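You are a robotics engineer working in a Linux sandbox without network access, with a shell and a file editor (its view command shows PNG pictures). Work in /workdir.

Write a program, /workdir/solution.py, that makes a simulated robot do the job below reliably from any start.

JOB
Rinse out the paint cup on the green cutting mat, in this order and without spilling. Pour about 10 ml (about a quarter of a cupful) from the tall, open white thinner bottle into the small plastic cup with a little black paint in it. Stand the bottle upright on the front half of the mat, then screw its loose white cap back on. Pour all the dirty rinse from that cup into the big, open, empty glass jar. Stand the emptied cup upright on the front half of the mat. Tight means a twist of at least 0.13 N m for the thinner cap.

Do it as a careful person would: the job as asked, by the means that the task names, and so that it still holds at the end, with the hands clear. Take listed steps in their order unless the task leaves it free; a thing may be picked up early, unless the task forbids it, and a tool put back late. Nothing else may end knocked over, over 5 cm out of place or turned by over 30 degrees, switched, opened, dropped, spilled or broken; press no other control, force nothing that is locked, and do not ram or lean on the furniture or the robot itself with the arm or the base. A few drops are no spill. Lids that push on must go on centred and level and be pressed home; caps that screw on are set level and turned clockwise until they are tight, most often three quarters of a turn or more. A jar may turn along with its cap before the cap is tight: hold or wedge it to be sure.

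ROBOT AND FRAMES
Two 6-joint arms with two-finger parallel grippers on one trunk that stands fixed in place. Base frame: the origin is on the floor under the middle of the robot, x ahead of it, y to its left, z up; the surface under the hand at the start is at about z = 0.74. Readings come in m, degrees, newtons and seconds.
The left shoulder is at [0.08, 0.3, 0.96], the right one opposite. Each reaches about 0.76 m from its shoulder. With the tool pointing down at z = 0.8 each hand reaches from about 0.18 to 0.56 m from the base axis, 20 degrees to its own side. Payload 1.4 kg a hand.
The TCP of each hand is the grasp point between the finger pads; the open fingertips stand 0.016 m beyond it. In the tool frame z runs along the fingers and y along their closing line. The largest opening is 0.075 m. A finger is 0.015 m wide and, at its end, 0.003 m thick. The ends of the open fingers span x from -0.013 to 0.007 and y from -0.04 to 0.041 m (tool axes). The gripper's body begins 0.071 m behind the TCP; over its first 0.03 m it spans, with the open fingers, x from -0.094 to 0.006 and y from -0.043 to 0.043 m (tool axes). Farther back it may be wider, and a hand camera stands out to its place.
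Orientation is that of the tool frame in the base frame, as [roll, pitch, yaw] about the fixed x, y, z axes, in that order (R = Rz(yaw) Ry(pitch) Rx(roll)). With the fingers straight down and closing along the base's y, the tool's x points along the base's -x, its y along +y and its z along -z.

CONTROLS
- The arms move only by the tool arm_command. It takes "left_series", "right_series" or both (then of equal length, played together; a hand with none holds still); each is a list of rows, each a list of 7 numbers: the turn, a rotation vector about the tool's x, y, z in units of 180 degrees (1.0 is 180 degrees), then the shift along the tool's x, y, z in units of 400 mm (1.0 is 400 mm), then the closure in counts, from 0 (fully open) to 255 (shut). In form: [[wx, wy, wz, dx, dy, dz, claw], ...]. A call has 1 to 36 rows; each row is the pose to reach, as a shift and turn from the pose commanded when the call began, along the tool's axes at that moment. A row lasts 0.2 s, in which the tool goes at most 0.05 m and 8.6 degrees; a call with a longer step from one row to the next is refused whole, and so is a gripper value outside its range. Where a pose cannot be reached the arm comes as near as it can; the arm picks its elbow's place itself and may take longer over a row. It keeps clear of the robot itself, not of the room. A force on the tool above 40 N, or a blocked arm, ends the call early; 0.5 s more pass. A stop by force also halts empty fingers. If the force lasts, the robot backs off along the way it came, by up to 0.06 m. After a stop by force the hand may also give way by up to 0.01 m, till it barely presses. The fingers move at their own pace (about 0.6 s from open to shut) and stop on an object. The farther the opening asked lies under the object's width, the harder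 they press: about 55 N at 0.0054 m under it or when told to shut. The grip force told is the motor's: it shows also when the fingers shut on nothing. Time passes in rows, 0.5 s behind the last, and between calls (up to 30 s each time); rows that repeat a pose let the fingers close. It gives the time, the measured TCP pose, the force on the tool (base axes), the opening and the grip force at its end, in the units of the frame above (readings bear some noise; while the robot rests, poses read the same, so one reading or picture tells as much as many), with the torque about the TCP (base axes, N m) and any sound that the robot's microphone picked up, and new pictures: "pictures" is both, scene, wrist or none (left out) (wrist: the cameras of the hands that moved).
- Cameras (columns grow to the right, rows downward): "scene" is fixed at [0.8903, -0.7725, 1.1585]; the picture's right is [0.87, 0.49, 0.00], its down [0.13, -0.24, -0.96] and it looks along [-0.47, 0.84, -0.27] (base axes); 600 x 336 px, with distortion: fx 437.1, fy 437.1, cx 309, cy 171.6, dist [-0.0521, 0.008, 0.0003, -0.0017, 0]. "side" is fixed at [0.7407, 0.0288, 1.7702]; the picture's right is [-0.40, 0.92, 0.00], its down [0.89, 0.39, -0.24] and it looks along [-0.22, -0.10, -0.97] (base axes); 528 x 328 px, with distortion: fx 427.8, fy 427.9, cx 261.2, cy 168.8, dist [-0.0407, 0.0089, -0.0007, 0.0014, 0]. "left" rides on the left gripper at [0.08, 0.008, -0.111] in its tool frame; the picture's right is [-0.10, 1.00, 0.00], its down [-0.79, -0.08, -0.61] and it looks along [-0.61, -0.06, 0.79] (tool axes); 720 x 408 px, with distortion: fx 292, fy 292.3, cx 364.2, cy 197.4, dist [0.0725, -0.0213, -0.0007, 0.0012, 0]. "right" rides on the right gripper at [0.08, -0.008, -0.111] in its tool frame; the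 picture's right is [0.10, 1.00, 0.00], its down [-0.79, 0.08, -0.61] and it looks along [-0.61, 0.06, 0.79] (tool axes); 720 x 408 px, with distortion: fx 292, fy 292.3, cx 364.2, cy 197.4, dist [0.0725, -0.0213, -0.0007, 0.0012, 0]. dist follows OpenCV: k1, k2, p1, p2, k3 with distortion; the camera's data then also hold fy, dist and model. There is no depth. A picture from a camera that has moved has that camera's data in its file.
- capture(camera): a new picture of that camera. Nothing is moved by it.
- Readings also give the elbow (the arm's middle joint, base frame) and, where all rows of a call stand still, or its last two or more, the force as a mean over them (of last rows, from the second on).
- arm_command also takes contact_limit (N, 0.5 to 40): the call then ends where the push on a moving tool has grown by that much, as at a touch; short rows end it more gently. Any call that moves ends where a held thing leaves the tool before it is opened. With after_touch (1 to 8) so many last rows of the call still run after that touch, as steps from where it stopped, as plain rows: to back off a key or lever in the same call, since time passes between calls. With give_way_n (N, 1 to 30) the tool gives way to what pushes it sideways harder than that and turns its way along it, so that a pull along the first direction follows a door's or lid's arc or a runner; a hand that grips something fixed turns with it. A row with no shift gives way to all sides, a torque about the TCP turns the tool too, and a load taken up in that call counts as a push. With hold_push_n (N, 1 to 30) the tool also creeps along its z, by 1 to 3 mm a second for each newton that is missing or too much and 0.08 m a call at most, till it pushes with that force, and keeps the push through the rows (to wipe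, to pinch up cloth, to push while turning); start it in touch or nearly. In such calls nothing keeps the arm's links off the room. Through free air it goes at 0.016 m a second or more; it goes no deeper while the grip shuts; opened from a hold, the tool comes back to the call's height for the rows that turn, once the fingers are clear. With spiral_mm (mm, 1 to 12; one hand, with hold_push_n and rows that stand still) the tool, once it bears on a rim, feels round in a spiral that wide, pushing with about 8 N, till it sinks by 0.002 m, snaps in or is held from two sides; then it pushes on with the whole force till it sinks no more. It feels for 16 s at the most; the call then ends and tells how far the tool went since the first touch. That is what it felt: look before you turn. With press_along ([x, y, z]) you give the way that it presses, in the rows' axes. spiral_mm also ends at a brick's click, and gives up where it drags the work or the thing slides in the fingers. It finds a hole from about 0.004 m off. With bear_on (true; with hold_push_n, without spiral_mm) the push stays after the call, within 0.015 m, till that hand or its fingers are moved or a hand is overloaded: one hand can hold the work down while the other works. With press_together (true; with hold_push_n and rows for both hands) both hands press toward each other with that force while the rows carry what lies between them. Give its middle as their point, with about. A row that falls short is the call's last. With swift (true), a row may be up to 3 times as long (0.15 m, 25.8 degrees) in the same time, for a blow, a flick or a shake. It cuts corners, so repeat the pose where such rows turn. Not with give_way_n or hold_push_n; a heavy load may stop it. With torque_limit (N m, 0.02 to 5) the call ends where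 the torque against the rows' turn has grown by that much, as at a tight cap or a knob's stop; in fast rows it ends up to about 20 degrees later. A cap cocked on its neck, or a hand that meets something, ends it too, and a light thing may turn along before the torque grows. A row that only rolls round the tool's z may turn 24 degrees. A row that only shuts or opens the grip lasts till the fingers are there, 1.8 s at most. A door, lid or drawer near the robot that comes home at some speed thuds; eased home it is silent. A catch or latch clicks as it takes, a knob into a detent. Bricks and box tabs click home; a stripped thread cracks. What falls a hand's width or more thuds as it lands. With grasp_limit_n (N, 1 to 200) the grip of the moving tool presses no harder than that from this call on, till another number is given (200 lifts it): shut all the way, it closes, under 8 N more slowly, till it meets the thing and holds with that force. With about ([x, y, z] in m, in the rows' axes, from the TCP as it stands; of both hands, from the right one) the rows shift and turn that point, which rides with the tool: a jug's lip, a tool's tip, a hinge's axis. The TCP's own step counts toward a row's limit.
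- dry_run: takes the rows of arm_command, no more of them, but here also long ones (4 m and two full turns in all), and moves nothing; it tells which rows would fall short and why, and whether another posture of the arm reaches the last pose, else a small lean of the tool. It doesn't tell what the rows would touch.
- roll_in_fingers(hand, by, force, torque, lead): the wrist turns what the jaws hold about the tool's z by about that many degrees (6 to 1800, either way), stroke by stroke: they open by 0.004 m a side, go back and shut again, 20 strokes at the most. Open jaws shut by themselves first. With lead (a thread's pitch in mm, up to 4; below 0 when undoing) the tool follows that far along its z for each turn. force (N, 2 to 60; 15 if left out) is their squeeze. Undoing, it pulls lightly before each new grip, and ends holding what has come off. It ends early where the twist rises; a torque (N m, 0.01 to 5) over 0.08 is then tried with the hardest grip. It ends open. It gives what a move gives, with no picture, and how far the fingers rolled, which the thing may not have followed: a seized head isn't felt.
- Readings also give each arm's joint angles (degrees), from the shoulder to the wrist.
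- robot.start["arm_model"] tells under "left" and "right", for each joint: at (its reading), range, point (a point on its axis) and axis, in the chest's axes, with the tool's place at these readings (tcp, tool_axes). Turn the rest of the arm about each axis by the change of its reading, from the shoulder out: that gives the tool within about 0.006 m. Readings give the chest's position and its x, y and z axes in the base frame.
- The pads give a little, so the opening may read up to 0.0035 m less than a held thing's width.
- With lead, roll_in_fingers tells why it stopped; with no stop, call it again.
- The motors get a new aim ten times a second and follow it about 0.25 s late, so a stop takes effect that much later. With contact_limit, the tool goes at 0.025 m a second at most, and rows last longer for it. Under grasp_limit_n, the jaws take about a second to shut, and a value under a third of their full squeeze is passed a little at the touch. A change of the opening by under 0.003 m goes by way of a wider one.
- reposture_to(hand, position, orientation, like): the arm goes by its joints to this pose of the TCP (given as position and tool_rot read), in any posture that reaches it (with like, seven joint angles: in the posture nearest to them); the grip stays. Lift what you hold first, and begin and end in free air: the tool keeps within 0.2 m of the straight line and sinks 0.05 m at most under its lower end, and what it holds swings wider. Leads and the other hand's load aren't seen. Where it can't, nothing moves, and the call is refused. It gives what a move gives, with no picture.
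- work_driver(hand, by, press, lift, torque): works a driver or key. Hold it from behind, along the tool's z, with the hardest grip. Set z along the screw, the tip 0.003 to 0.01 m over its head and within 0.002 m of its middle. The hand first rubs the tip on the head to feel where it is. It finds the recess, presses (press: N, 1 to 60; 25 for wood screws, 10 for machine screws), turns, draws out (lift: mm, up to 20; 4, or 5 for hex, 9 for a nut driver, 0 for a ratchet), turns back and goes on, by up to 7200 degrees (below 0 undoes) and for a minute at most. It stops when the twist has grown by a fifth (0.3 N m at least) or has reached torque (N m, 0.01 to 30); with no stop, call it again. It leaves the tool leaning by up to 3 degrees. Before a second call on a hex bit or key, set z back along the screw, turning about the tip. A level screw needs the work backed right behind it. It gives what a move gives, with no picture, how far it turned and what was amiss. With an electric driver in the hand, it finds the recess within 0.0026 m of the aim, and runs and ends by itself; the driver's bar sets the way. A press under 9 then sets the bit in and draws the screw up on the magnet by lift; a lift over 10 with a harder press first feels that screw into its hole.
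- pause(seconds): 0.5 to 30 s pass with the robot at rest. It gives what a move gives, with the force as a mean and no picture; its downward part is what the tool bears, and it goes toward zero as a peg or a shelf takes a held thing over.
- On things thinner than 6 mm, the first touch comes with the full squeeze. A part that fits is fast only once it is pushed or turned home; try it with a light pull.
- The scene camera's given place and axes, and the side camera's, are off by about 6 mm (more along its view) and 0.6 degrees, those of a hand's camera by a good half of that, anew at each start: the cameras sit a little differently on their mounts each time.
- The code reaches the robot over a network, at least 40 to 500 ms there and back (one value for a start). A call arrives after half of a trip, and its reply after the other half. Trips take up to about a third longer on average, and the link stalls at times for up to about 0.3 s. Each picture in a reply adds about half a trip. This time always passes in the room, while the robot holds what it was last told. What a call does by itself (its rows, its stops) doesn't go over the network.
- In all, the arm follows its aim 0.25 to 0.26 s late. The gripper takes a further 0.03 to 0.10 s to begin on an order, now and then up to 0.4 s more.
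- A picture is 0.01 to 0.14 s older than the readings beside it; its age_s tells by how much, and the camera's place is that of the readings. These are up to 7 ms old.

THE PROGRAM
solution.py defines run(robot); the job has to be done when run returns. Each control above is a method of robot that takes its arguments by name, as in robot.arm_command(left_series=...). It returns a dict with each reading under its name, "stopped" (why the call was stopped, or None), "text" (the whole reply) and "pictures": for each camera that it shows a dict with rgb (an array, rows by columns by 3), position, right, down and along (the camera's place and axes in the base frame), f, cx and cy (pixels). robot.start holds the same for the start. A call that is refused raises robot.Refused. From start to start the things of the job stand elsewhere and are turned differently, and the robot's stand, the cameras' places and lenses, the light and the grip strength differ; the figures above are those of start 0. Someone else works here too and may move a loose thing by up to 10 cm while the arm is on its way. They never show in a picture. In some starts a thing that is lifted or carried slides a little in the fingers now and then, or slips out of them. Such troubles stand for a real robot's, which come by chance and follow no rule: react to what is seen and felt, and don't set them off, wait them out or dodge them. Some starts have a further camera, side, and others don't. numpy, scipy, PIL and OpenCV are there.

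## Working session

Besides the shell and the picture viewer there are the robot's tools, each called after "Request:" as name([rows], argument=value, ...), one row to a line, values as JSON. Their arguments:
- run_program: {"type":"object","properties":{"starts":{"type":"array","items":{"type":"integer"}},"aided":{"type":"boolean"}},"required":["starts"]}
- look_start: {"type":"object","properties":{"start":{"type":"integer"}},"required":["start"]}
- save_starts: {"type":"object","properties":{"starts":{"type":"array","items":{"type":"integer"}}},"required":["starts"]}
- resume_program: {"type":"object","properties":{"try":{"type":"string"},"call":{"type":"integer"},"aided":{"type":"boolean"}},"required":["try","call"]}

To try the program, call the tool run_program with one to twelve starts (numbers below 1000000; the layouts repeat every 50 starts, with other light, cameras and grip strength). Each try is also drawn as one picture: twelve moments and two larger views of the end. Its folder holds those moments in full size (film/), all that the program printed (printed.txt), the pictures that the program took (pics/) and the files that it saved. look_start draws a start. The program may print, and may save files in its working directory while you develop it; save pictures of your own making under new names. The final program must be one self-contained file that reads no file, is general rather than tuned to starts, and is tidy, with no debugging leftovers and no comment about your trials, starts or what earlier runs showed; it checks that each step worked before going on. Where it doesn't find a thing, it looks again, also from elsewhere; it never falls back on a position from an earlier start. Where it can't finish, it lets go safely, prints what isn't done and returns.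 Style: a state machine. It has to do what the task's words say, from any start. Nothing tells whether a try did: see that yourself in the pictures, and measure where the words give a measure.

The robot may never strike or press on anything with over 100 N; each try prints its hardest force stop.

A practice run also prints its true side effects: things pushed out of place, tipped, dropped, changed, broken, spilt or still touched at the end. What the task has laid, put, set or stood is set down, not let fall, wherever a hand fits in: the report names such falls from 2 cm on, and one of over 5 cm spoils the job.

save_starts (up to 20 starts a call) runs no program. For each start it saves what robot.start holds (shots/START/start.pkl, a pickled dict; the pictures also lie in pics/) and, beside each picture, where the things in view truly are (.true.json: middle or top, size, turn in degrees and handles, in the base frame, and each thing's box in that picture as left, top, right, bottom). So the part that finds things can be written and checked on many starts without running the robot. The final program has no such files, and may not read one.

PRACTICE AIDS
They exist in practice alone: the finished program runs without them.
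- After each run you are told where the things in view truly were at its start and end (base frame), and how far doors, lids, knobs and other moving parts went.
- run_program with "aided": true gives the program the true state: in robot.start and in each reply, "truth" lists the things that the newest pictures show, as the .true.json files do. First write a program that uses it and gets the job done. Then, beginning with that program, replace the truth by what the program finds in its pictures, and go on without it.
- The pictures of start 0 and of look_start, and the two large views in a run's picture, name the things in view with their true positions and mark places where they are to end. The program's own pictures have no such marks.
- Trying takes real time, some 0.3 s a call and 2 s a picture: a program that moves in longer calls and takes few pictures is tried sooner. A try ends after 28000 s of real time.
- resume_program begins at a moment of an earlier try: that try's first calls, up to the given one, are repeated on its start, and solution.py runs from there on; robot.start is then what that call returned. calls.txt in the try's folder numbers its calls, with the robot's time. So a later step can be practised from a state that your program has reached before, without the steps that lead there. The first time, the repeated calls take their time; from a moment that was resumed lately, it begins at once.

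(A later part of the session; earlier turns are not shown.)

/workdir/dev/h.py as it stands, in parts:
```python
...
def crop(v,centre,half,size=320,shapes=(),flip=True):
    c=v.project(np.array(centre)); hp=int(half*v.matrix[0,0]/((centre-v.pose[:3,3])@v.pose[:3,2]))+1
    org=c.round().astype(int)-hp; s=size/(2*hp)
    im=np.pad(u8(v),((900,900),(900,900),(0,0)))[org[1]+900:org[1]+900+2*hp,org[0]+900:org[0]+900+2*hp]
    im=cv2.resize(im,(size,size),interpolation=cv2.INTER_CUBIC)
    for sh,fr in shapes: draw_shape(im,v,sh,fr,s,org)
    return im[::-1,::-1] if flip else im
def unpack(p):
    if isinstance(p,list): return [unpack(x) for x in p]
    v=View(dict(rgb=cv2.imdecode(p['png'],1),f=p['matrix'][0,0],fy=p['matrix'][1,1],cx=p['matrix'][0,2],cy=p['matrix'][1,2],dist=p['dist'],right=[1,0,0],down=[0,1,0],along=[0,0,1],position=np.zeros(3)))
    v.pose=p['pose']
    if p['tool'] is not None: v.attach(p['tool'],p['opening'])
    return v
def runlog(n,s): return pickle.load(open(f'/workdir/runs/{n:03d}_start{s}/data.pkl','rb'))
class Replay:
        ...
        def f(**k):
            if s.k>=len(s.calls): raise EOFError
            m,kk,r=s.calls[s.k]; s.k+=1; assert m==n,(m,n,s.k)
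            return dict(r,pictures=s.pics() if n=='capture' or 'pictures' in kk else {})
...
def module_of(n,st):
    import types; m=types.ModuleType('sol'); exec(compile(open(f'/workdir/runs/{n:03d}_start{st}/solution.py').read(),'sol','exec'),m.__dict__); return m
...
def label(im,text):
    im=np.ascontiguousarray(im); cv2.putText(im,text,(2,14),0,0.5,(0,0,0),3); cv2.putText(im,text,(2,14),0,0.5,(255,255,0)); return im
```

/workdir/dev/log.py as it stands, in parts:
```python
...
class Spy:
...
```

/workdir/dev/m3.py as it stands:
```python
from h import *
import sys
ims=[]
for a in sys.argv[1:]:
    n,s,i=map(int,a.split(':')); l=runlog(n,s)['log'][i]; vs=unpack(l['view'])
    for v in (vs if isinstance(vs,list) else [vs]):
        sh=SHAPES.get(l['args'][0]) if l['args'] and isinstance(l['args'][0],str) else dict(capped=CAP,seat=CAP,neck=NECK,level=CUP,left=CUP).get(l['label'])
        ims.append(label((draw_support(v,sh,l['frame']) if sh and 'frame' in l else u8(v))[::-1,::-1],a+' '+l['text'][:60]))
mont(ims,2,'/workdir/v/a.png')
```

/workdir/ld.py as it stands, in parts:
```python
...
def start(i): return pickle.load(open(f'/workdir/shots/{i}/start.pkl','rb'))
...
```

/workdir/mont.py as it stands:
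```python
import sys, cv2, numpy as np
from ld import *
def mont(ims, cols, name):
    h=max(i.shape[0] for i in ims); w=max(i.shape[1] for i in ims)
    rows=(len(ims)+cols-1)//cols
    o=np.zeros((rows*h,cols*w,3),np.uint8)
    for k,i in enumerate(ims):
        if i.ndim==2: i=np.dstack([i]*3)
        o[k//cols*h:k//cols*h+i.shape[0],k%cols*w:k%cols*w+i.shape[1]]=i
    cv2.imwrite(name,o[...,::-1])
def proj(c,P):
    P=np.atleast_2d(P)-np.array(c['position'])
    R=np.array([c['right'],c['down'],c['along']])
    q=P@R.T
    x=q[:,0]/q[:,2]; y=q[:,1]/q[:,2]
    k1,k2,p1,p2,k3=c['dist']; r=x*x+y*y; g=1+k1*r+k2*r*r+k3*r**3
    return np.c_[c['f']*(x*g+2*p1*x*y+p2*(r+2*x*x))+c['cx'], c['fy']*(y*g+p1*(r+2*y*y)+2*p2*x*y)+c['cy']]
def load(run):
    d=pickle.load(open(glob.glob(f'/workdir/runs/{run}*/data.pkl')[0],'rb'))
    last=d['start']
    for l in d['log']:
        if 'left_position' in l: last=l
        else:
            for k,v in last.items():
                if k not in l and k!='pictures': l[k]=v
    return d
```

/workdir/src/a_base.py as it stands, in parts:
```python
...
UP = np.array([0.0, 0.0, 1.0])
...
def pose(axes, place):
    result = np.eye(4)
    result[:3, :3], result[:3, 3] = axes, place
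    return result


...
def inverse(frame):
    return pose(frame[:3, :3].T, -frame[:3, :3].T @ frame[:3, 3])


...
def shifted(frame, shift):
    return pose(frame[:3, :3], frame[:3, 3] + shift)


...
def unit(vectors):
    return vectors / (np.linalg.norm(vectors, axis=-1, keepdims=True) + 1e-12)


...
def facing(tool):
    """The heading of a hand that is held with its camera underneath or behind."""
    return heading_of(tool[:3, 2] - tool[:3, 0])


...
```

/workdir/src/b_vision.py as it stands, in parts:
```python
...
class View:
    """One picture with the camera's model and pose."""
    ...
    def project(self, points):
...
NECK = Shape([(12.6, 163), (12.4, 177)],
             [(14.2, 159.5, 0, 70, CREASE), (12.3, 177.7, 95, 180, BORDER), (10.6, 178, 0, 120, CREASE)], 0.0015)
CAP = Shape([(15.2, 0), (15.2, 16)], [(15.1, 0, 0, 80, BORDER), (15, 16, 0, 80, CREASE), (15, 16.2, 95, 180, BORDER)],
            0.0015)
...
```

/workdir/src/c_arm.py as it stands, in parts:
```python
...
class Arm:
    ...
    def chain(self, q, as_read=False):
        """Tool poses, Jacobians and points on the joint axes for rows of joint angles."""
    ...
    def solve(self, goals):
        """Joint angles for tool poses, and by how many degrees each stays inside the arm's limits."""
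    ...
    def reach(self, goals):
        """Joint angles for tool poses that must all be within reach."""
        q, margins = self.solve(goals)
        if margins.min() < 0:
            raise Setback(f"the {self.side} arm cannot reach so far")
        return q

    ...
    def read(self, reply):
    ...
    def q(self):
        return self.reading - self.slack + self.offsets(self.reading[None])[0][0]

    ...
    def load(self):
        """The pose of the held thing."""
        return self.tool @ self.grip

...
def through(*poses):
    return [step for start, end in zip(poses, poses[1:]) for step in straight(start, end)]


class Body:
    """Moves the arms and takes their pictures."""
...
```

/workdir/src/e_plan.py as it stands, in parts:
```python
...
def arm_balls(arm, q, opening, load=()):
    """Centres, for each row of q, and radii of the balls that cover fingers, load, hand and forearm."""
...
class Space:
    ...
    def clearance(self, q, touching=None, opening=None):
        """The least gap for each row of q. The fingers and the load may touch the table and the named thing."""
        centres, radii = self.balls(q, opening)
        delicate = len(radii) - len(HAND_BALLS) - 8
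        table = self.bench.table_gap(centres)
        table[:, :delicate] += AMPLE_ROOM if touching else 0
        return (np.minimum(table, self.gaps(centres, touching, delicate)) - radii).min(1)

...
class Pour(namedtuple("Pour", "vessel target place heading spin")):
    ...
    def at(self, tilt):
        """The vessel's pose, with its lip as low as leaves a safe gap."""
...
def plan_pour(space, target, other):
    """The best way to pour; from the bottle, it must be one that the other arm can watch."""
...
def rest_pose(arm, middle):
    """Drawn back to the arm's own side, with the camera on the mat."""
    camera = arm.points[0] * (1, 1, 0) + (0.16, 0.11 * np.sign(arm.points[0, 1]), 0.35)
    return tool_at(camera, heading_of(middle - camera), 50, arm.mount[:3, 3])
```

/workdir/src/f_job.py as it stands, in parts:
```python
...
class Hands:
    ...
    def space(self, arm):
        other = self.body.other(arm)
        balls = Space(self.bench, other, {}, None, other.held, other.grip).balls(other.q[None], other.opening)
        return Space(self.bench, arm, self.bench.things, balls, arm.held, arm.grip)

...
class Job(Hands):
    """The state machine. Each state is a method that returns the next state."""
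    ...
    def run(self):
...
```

```bash
cd /workdir/dev && cat > m4.py <<'E'
from h import *
import sys
n,s,a,b=map(int,sys.argv[1:5]); side=sys.argv[5]
d=runlog(n,s)
std=('time','left_','right_','chest','left joints allow','right joints allow')
for i,(name,k,r) in enumerate(d['calls'],1):
    if a<=i<=b and name!='capture':
        print(i,{x:(len(y) if 'series' in x else y) for x,y in k.items()},r['time'],np.array(r[side+'_position']),np.array(r[side+'_joint angles']),[l[:200] for l in r['text'].split('\n') if not l.startswith(std)])
E
python3 m4.py 15 7 20 50 left; grep " level" ../runs/015_start{7,29}/log.txt | awk '{printf "%s ",$5}'; python3 - <<'E'
from h import *
d=runlog(15,7); print(d['start']['arm_model']['left']['range'])
E
```

```text
20 {'left_series': 15} 67.5 [0.5971 0.1058 0.8962] [ 17.1  37.3   0.   85.9  14.5  66.8 -70. ] []
22 {'right_series': 16} 71.8 [0.5969 0.1057 0.8962] [ 17.1  37.3   0.   85.9  14.5  66.8 -70. ] []
24 {'left_series': 12} 75.2 [0.6052 0.1102 0.8366] [ 22.8  43.1   0.   94.3  -2.3  87.5 -80.8] []
27 {'left_series': 23} 81.2 [0.6054 0.1136 0.8327] [ 22.4  43.5   0.   94.2  -2.2  87.5 -80.9] []
30 {'left_series': 25} 87.5 [0.605 0.114 0.83 ] [ 22.5  43.8   0.   94.2  -2.1  87.5 -81.1] []
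33 {'left_series': 25} 94.0 [0.6049 0.1138 0.8271] [ 22.5  44.2   0.   94.2  -2.3  87.6 -81.5] []
36 {'left_series': 25} 100.4 [0.6044 0.1146 0.824 ] [ 22.5  44.5   0.   94.2  -2.3  87.8 -81.9] []
39 {'left_series': 27} 107.1 [0.6039 0.1154 0.8206] [ 22.5  44.9   0.   94.1  -2.1  87.8 -82.1] []
42 {'left_series': 31} 110.5 [0.607  0.111  0.8185] [ 28.5  49.9   0.   91.2  -5.5 108.9 -83.7] ['left hand out of reach, approached as far as the arm can: row 10 (row 10: the arm would meet the other arm; short by 0.006 m and 4.0 degrees)']
45 {'right_series': 19} 117.9 [0.6066 0.1112 0.8178] [ 28.5  49.9   0.   91.3  -5.6 108.9 -83.7] []
67.85 66.17 64.39 64.45 64.73 62.72 77.13 67.93 68.07 68.64 69.38 69.61 70.18 69.39 69.81 70.26 70.57 71.05 71.69 [[-148.0, 173.0], [-88.0, 118.0], [0.0, 0.0], [2.0, 175.0], [-88.0, 88.0], [2.0, 178.0], [-118.0, 118.0]]
```

```bash
cd /workdir/dev && ls ../runs/015_start7/film | tail -3; cat > m5.py <<'E'
from h import *
def state_at(n,s,c):
    r=Replay(n,s); d=runlog(n,s); b=Body(r)
    for name,k,rep in d['calls'][:c]:
        if name!='capture':
            for a in b.arms: a.read(rep)
    return b
if __name__=='__main__':
  for c in (39,42):
    b=state_at(15,7,c)
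    A,ra=arm_balls(b.left,b.left.q[None],b.left.opening); B,rb=arm_balls(b.right,b.right.q[None],b.right.opening)
    D=np.linalg.norm(A[0][:,None]-B[0][None],axis=-1)-ra[:,None]-rb[None]; i,j=np.unravel_index(D.argmin(),D.shape); print(D.min(),i,j,len(ra),A[0,i],B[0,j],np.degrees(b.right.q))
  fs=sorted(glob.glob('/workdir/runs/015_start7/film/*.png')); print(fs)
E
python3 m5.py; grep -ho "would meet[^;]*;\|out of reach[^(]*(row [0-9]*: [^;]*" ../runs/01[3-5]*/calls.txt | sort | uniq -c
```

```text
09_100s.png
10_113s.png
11_118s.png
0.025493641755949384 79 47 96 [0.46656616 0.07043892 0.21505721] [0.49076692 0.00399391 0.22557976] [ 23.72924059  44.61245039  69.11043425  33.48815088  56.78371806 -43.42634574]
0.0005490490756924257 79 29 96 [0.46377105 0.02038502 0.17614442] [0.49641809 0.00141511 0.19464945] [ 23.72955062  44.62176482  69.11043425  33.48563029  56.78510772 -43.42634574]
['/workdir/runs/015_start7/film/00_0s.png', '/workdir/runs/015_start7/film/01_6s.png', '/workdir/runs/015_start7/film/02_33s.png', '/workdir/runs/015_start7/film/03_41s.png', '/workdir/runs/015_start7/film/04_51s.png', '/workdir/runs/015_start7/film/05_64s.png', '/workdir/runs/015_start7/film/06_72s.png', '/workdir/runs/015_start7/film/07_88s.png', '/workdir/runs/015_start7/film/08_94s.png', '/workdir/runs/015_start7/film/09_100s.png', '/workdir/runs/015_start7/film/10_113s.png', '/workdir/runs/015_start7/film/11_118s.png']
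```

View /workdir/runs/015_start7/film.png

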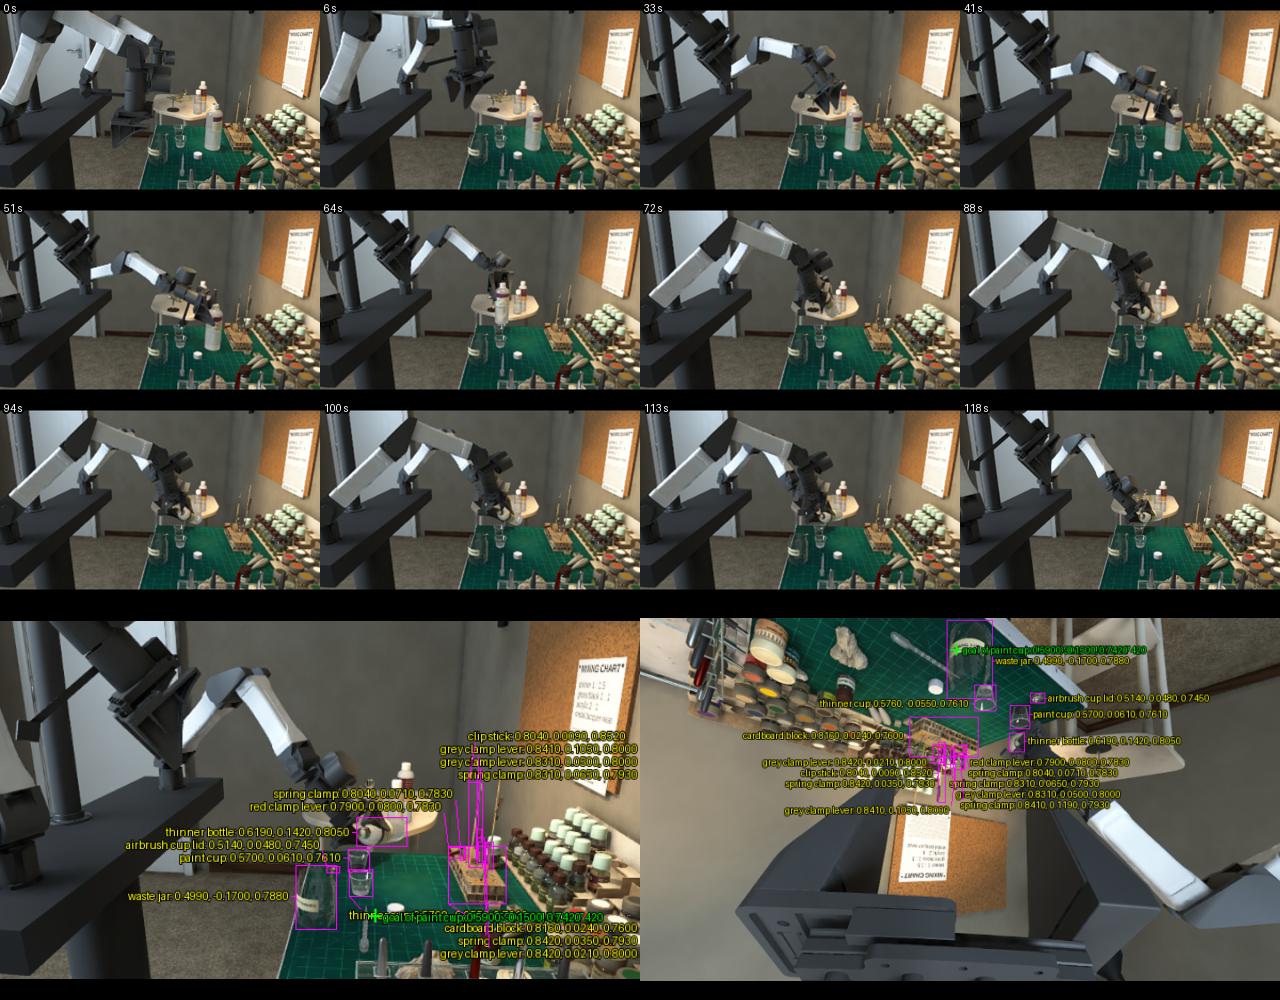

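```bash
cd /workdir/dev && python3 - <<'E'
from h import *
d=runlog(15,7); r=d['calls'][41][2]; print(r['stopped'], [k for k in r.keys() if not k.startswith(('left_','right_'))])
E
python3 m4.py 15 10 177 192 right; sed -n '146,153p' ../runs/015_start10/log.txt; python3 m4.py 14 8 127 132 right;  sed -n '/STATE set_cap_on/,/STATE tighten/p' ../runs/015_start29/log.txt; cat > m6.py <<'E'
from h import *
ims=[]
for n,s in ((15,10),(15,1)):
    d=runlog(n,s); neck=None;c=0
    for i,l in enumerate(d['log']):
        if l['label']=='neck':
            neck=l['frame']
            for v in unpack(l['view']): ims.append(label(crop(v,neck[:3,3]+0.18*UP,0.035,300,[(NECK,neck)]),f'{s}:{i} neck'))
            c=0
        if l['label']=='seat' and c<4:
            c+=1; v=unpack(l['view']); ims.append(label(crop(v,neck[:3,3]+0.18*UP,0.035,300,[(NECK,neck),(CAP,l['frame'])]),f'{s}:{i} seat'))
mont(ims,6,'/workdir/v/a.png')
E
rm -f ../v/a.png; python3 m6.py
```

```text
None ['stopped', 'text', 'time', 'left hand out of reach, approached as far as the arm can', "left joints allow a turn about the tool's z of", 'chest position', 'chest axes']
177 {'right_series': 19} 374.0 [ 0.4194 -0.0424  0.963 ] [ 33.   25.5   0.   77.9  54.   76.3 -26.8] []
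179 {'right_series': 7} 376.2 [ 0.4182 -0.0383  0.9479] [ 32.1  26.1   0.   80.7  50.8  72.7 -25.8] []
180 {'right_series': 8} 378.4 [ 0.4192 -0.0393  0.9475] [ 31.9  26.3   0.   80.5  50.9  72.7 -25.8] []
181 {'right_series': 8} 380.6 [ 0.4199 -0.0386  0.948 ] [ 32.   26.4   0.   80.4  50.8  72.7 -25.8] []
182 {'right_series': 12} 383.6 [ 0.4204 -0.0367  0.9456] [ 32.1  25.8   0.   82.   48.7  72.7 -25.3] []
183 {'right_series': 10} 386.1 [ 0.4204 -0.0343  0.9434] [ 32.3  25.7   0.   82.8  47.5  72.4 -25.5] []
185 {'right_series': 7} 388.3 [ 0.4194 -0.0373  0.9606] [ 32.2  26.    0.   78.   53.1  72.8 -25.6] []
187 {'right_series': 11} 391.2 [ 0.4195 -0.0356  0.9519] [ 30.5  19.9   0.   91.5  38.4  67.8 -25.1] []
188 {'right_series': 8} 393.4 [ 0.4199 -0.0362  0.9504] [ 30.4  19.8   0.   92.   37.8  67.8 -25.2] []
189 {'right_series': 13} 396.6 [ 0.4216 -0.0341  0.9459] [ 30.4  19.8   0.   93.3  35.5  67.5 -25.1] []
190 {'right_series': 10} 399.1 [ 0.4225 -0.0336  0.9449] [ 30.4  19.8   0.   93.6  34.9  67.5 -25.3] []
192 {'right_series': 6} 401.1 [ 0.4213 -0.0364  0.961 ] [ 30.4  19.9   0.   89.3  40.6  68.1 -25.4] []
145 c178 STATE set_cap_on 66.63
146 c179 settle [-1.5 0.3 -0.8] [-0.09 0.07 0.23]
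147 c180 settle [-0.5 -0.7 -1.3] [-0.14 0.18 0.04]
148 c181 settle [0.27 -0.24 -0.92] [-0.05 0.04 0.05]
149 c184 seat [2.4 2.8 176.7] 1.37 [-3.3 -1.6 6.3]
150 c186 grip cap 0.64 29.20 [2.4 -0.1 -1.9 0.0 8.8 0.5] [0.53 0.64]
151 c187 settle [-0.9 0.5 1.5] [0.09 0.09 -0.04]
152 c188 settle [-0.48 -0.03 -0.01] [0.17 -0.06 -0.08]
128 {'right_series': 5} 230.1 [ 0.4064 -0.2878  0.9485] [ -7.7   4.    0.  110.3  46.8  56.9 -60.7] []
129 {'right_series': 13} 233.3 [ 0.4072 -0.2867  0.9346] [ -7.5   4.7   0.  112.8  43.5  57.  -60.4] []
130 {'right_series': 4} 234.7 [ 0.4071 -0.2872  0.9341] [ -7.6   4.8   0.  112.8  43.4  57.1 -60.2] []
132 {'right_series': 17, 'torque_limit': 0.2} 240.1 [ 0.4044 -0.2833  0.9354] [  3.9  -7.1   0.  127.4  21.1  93.5   4.2] []
78 c97 STATE set_cap_on 37.81
79 c98 settle [-1.7 0.7 -0.7] [-0.60 0.06 0.12]
80 c99 settle [0.1 0.2 2.7] [-0.10 -0.12 0.07]
81 c100 settle [-0.2 -0.1 1.7] [-0.15 -0.02 0.06]
82 c101 settle [-0.03 -0.53 -0.72] [0.07 0.19 -0.17]
83 c104 seat [2.9 2.4 177.2] 1.50 [1.4 -0.5 7.3]
84 c106 grip cap 0.55 29.10 [3.4 -0.4 -2.2 1.6 12.3 -1.3] [0.48 0.55]
85 c107 settle [0.2 0.7 -3.1] [-0.11 0.29 0.12]
86 c108 settle [1.1 -0.8 -2.3] [0.07 0.09 -0.03]
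87 c109 settle [1.1 -0.7 0.3] [0.19 -0.07 -0.07]
88 c110 settle [-1.0 0.1 -2.7] [0.04 0.12 -0.01]
89 c114 seat [2.9 5.4 177.2] 1.26 [3.1 -0.5 5.6]
90 c116 grip cap 0.55 29.10 [0.07 -0.11 -0.13 0.16 0.12 -0.24] [0.55 0.55]
91 c117 settle [-0.05 0.43 0.92] [-0.16 0.12 0.07]
92 c120 seat [-0.0 3.6 177.1] 1.77 [-2.4 -0.9 5.2]
93 c122 grip cap 0.57 29.10 [-0.05 -0.01 0.05 -0.01 0.11 0.02] [0.57 0.57]
94 c123 settle [0.4 1.0 2.9] [0.20 -0.08 0.11]
95 c124 settle [-0.3 -1.0 -2.7] [-0.18 0.12 -0.09]
96 c125 settle [0.68 -0.40 -0.90] [-0.02 -0.19 -0.06]
97 c128 seat [1.0 -3.4 168.7] 0.45 [-4.4 -1.4 2.4]
98 c129 stroke [2.6 0.2 179.3] [-0.01 0.02 0.07] [-0.12 0.05 -0.01]
99 c130 STATE tighten_cap 38.50
```

View /workdir/v/a.png

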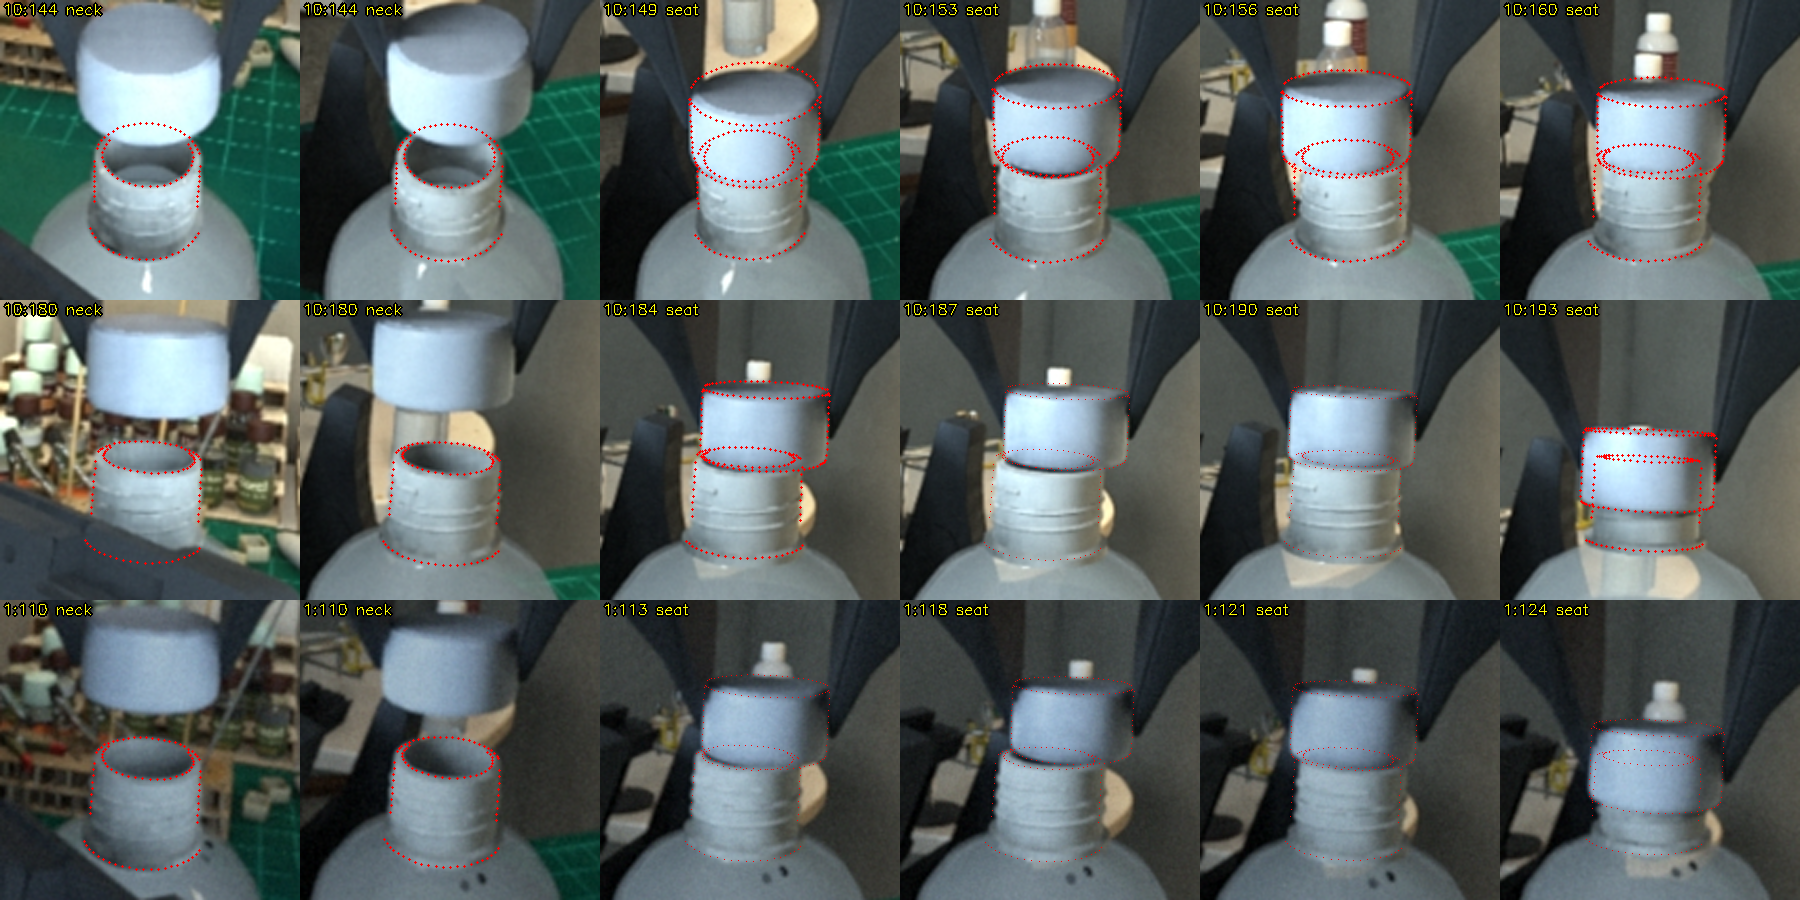

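```bash
cd /workdir/dev && rm -f ../v/a.png ../v/b.png; python3 - <<'E'
from h import *
ims=[]
for s in (1,10):
    d=runlog(15,s); L=[(i,l) for i,l in enumerate(d['log']) if l['label']=='level']
    for k,(i,l) in enumerate(L):
        if l['args'][0] is None or k+1==len(L) or L[k+1][1]['args'][0] is None:
            v=unpack(l['view']); f=l['frame']; e=v.pose[:3,3]-f[:3,3]
            ims.append(label(crop(v,f[:3,3]+0.03*UP,0.05,220),f"{s}:{i} t{l['args'][1]:.0f} z{l['bottle'][2,3]*1000:.0f} el{np.degrees(np.arcsin(unit(e)[2])):.0f} d{np.linalg.norm(e):.2f}"))
mont(ims,8,'/workdir/v/b.png')
E
python3 m3.py 15:1:148 15:1:156
```

```text
(no output)
```

View /workdir/v/a.png

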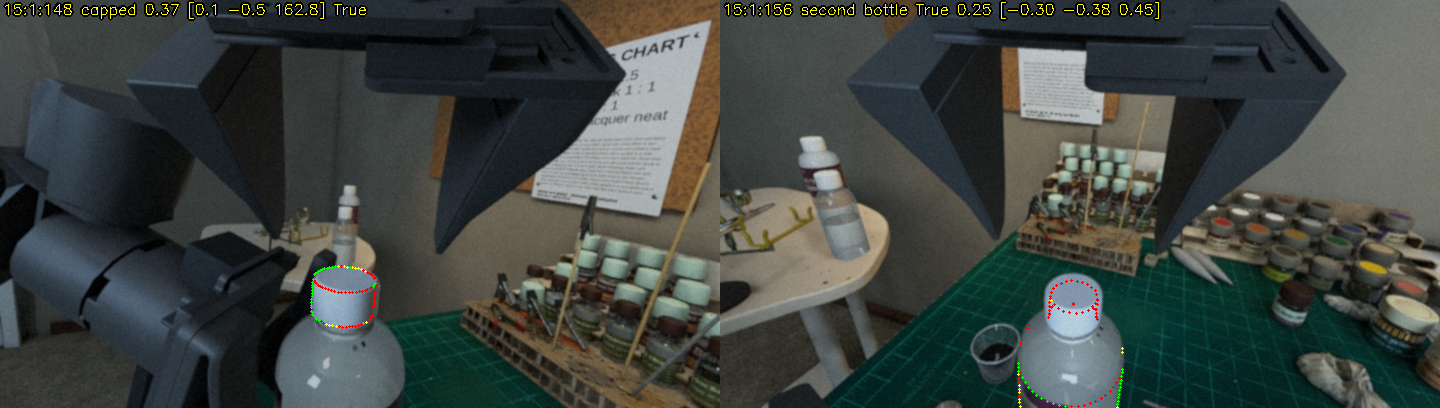

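View /workdir/v/b.png

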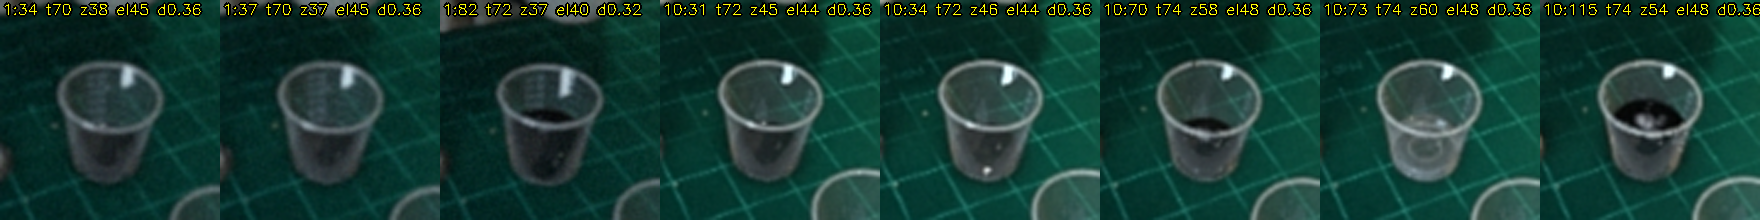

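```bash
cd /workdir/dev && cat >> h.py <<'E'

def job_at(n,s,c):
    """the Job of run n (its own code) as it stood when it wanted call c+1, rebuilt with the present classes"""
    import os
    p=f'/workdir/runs/{n:03d}_start{s}/job{c}.pkl'
    if not os.path.exists(p):
        m=module_of(n,s); sys.modules['sol']=m; r=Replay(n,s); r.calls=r.calls[:c]; m.note=lambda *a,**k:None; m.print=lambda *a:None
        j=m.Job(m.Spy(r))
        try: j.run()
        except EOFError: pass
        j.body.robot=None
        class P(pickle.Pickler):
            def persistent_id(self,o): return next((k for k,v in m.__dict__.items() if v is o),None) if isinstance(o,m.Shape) else None
        P(open(p,'wb')).dump(j)
    class U(pickle.Unpickler):
        def find_class(self,mod,name): return globals()[name] if mod=='sol' else super().find_class(mod,name)
        def persistent_load(self,k): return globals()[k]
    return U(open(p,'rb')).load()
def note(*a,**k): pass
E
cat > m7.py <<'E'
from h import *
j=job_at(15,10,316); arm=j.body.right; sp=j.space(arm)
print({k:v[:2,3].round(3) for k,v in j.bench.things.items()}, j.pour[3:], plan_pour(sp,'jar',j.body.left).merit)
goal=j.pour.at(0)@inverse(arm.grip); start=arm.tool
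print(np.degrees(arm.q).round(),np.degrees(arm.solve(goal)[0]).round(),facing(start),facing(goal),start[:3,3],goal[:3,3],sp.clearance(np.vstack([arm.q,arm.reach(goal)])))
for back,height in ((0,0),(0,0.14),(0,0.2),(0,0.24),(0,0.28),(0,0.32),(0.07,0.2),(0.14,0.2)):
    vias = [shifted(end, max(0, height - end[2, 3]) * UP + back * unit((arm.points[0] - end[:3, 3]) * (1, 1, 0))) for end in (start, goal)]
    route,m=arm.solve(through(start,*vias,goal)); print(back,height,m[::3].round(),(sp.clearance(route)[::3]*1000).round())
E
python3 m7.py
```

```text
{'spare cup': array([ 0.476, -0.001]), 'jar': array([ 0.414, -0.204]), 'bottle': array([ 0.425, -0.038])} (130, -26.294408108232417) 0.005820290778868914
[ 45.  53.  66.  37. 106.  32.] [[   3.   33.   86.   74.   62. -114.]] 10.15761583764092 114.00000000000001 [0.46503292 0.07178594 0.07863574] [ 0.43590173 -0.23290886  0.13922627] [0.0295549 0.0107761]
0 0 [44. 61. 66. 64. 57. 44. 28.  4.] [ 30.  -9. -17. -29.   4.  27.   3.  11.]
0 0.14 [42. 37. 48. 56. 58. 54. 45. 32. 12.] [ 33.  46.  23.   6. -26.  -4.  37.  13.  13.]
0 0.2 [42. 36. 26. 28. 42. 45. 43. 35. 24. 10.  4.  4.] [34. 48. 64. 67. 38.  8. 10. 45. 74. 72. 51. 19.]
0 0.24 [42. 35. 24. -1. 24. 34. 36. 32. 23. 10. -1. -1.  4.] [ 34.  50.  68.  81.  71.  39.  27.  35.  66. 106. 101.  73.  33.]
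0 0.28 [42. 35. 24.  2. -1. -1. 23. 26. 22. 13. -1. -1. -1. -1.  4.] [ 34.  49.  67.  88.  40.  61.  73.  67.  71.  90. 122.  82.  82.  72.  32.]
0 0.32 [42. 35. 25.  4. -1. -1. -1.  3. 14. 11.  1. -1. -1. -1. -1. -1.  4.] [ 34.  49.  66.  88.  41.  18.  31. 111. 107. 109. 123. 117.  73.  66.  82.  71.  32.]
0.07 0.2 [46. 47. 43. 38. 48. 50. 47. 38. 25. 10.  3.  3.] [27. 27. 26. 26. -2. -1. 36. 76. 73. 62. 43. 21.]
0.14 0.2 [48. 52. 51. 48. 44. 51. 52. 46. 35. 20. -1.  1.  2.  3.] [23. 13.  4.  4. 28. 39. 66. 96. 91. 72. 59. 42. 27. 16.]
```

```bash
cd /workdir/dev && cat > m8.py <<'E'
from h import *
j=job_at(15,10,333); arm=j.body.left; sp=j.space(arm)
goal=rest_pose(arm,j.bench.middle); start=arm.tool
print(np.degrees(arm.q).round(),np.degrees(arm.command).round(),np.degrees(arm.solve(start)[0]).round(),arm.solve(start)[1],np.degrees(arm.solve(goal)[0]).round(),facing(start),facing(goal),start[:3,3],goal[:3,3],sp.clearance(np.vstack([arm.q,arm.reach(goal)])))
E
python3 m8.py; python3 m4.py 15 10 329 333 left;  python3 m4.py 15 10 333 337 right; tail -5 ../runs/015_start10/log.txt
```

```text
[ 69.   1. 124.  18. 112.  27.] [ 69.   3. 124.  18. 113.  27.] [[ 69.   1. 124.  18. 112.  27.]] [51.24911032] [[-15. -17. 103.  83.  51. -73.]] -34.84348629633358 -61.875176079473846 [ 0.22341406 -0.02785032  0.18127107] [0.27355962 0.28938284 0.31959349] [0.03480745 0.13976034]
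330 {'left_series': 11} 693.5 [0.275  0.0576 1.079 ] [50.4 -0.9  0.  84.2 69.5 97.5 13.7] []
332 {'left_series': 11} 696.5 [ 0.2322 -0.0242  0.9208] [ 69.5   0.7   0.  124.   19.6 113.6  27.5] ['left hand out of reach, approached as far as the arm can: row 11 (row 11: the arm would meet the other arm; short by 0.011 m and 1.0 degrees)', 'the left forearm leant on something, up to 7 N']
335 {'right_series': 9} 701.4 [0.4665 0.0737 0.8349] [ 44.6  51.7   0.   65.3  35.3 105.2  34.4] ['right hand out of reach, approached as far as the arm can: row 1 (row 1: the arm would meet the other arm; short by 0.01 m and 1.0 degrees)']
249 c333 SETBACK there is no free way for the left arm
250 c333 STATE recover 102.89
251 c333 SETBACK there is no free way for the left arm
252 c334 site cup [494.0 96.0]
253 c336 grip cup 0.78 41.60 [-0.30 0.04 0.31 0.01 -0.07 -0.01] [0.78 0.78 0.78]
```

```bash
cd /workdir/dev && ls ../runs/015_start10/film ../runs/015_start10 | tr '\n' ' '; cat > m9.py <<'E'
from h import *
from m5 import state_at
r=Replay(15,10); v=View(r.start['pictures']['scene'])
j=job_at(15,10,333)
f=sorted(glob.glob('/workdir/runs/015_start10/film/*.png'))[-1]
im=cv2.imread(f)[...,::-1]; print(im.shape,v.rgb.shape)
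s=1200/v.rgb.shape[1]; im=cv2.resize(im,(1200,int(v.rgb.shape[0]*s))); im=(255*(im/255)**0.6).astype(np.uint8); raw=im.copy()
for arm,col in zip(j.body.arms,((255,0,0),(255,255,0))):
    C,R=arm_balls(arm,arm.q[None],arm.opening); print(arm.chain(arm.q[None])[2][0].round(3))
    for c,rr in zip(C[0],R):
        if rr>0.012: cv2.circle(im,tuple((v.project(c)*s).astype(int).tolist()),int(rr*v.matrix[0,0]*s/((c-v.pose[:3,3])@v.pose[:3,2])),col,1)
    for c in arm.chain(arm.q[None])[2][0]: cv2.circle(im,tuple((v.project(c)*s).astype(int).tolist()),4,col,-1)
mont([raw[:,:800],im[:,:800]],2,'/workdir/v/a.png')
E
rm -f ../v/a.png; python3 m9.py
```

```text
../runs/015_start10: calls.txt data.pkl film film.png job316.pkl job333.pkl log.txt pics printed.txt solution.py  ../runs/015_start10/film: 00_0s.png 01_39s.png 02_71s.png 03_92s.png 04_124s.png 05_161s.png 06_218s.png 07_281s.png 08_354s.png 09_441s.png 10_587s.png 11_702s.png (400, 640, 3) (336, 600, 3)
[[ 0.049  0.305  0.178]
 [ 0.056  0.286  0.219]
 [ 0.055  0.279  0.483]
 [ 0.139  0.06   0.391]
 [ 0.167 -0.011  0.357]
 [ 0.176  0.004  0.307]]
[[ 0.068 -0.294  0.172]
 [ 0.082 -0.28   0.213]
 [ 0.227 -0.131  0.376]
 [ 0.402  0.041  0.316]
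 [ 0.45   0.088  0.266]
 [ 0.442  0.065  0.219]]
```

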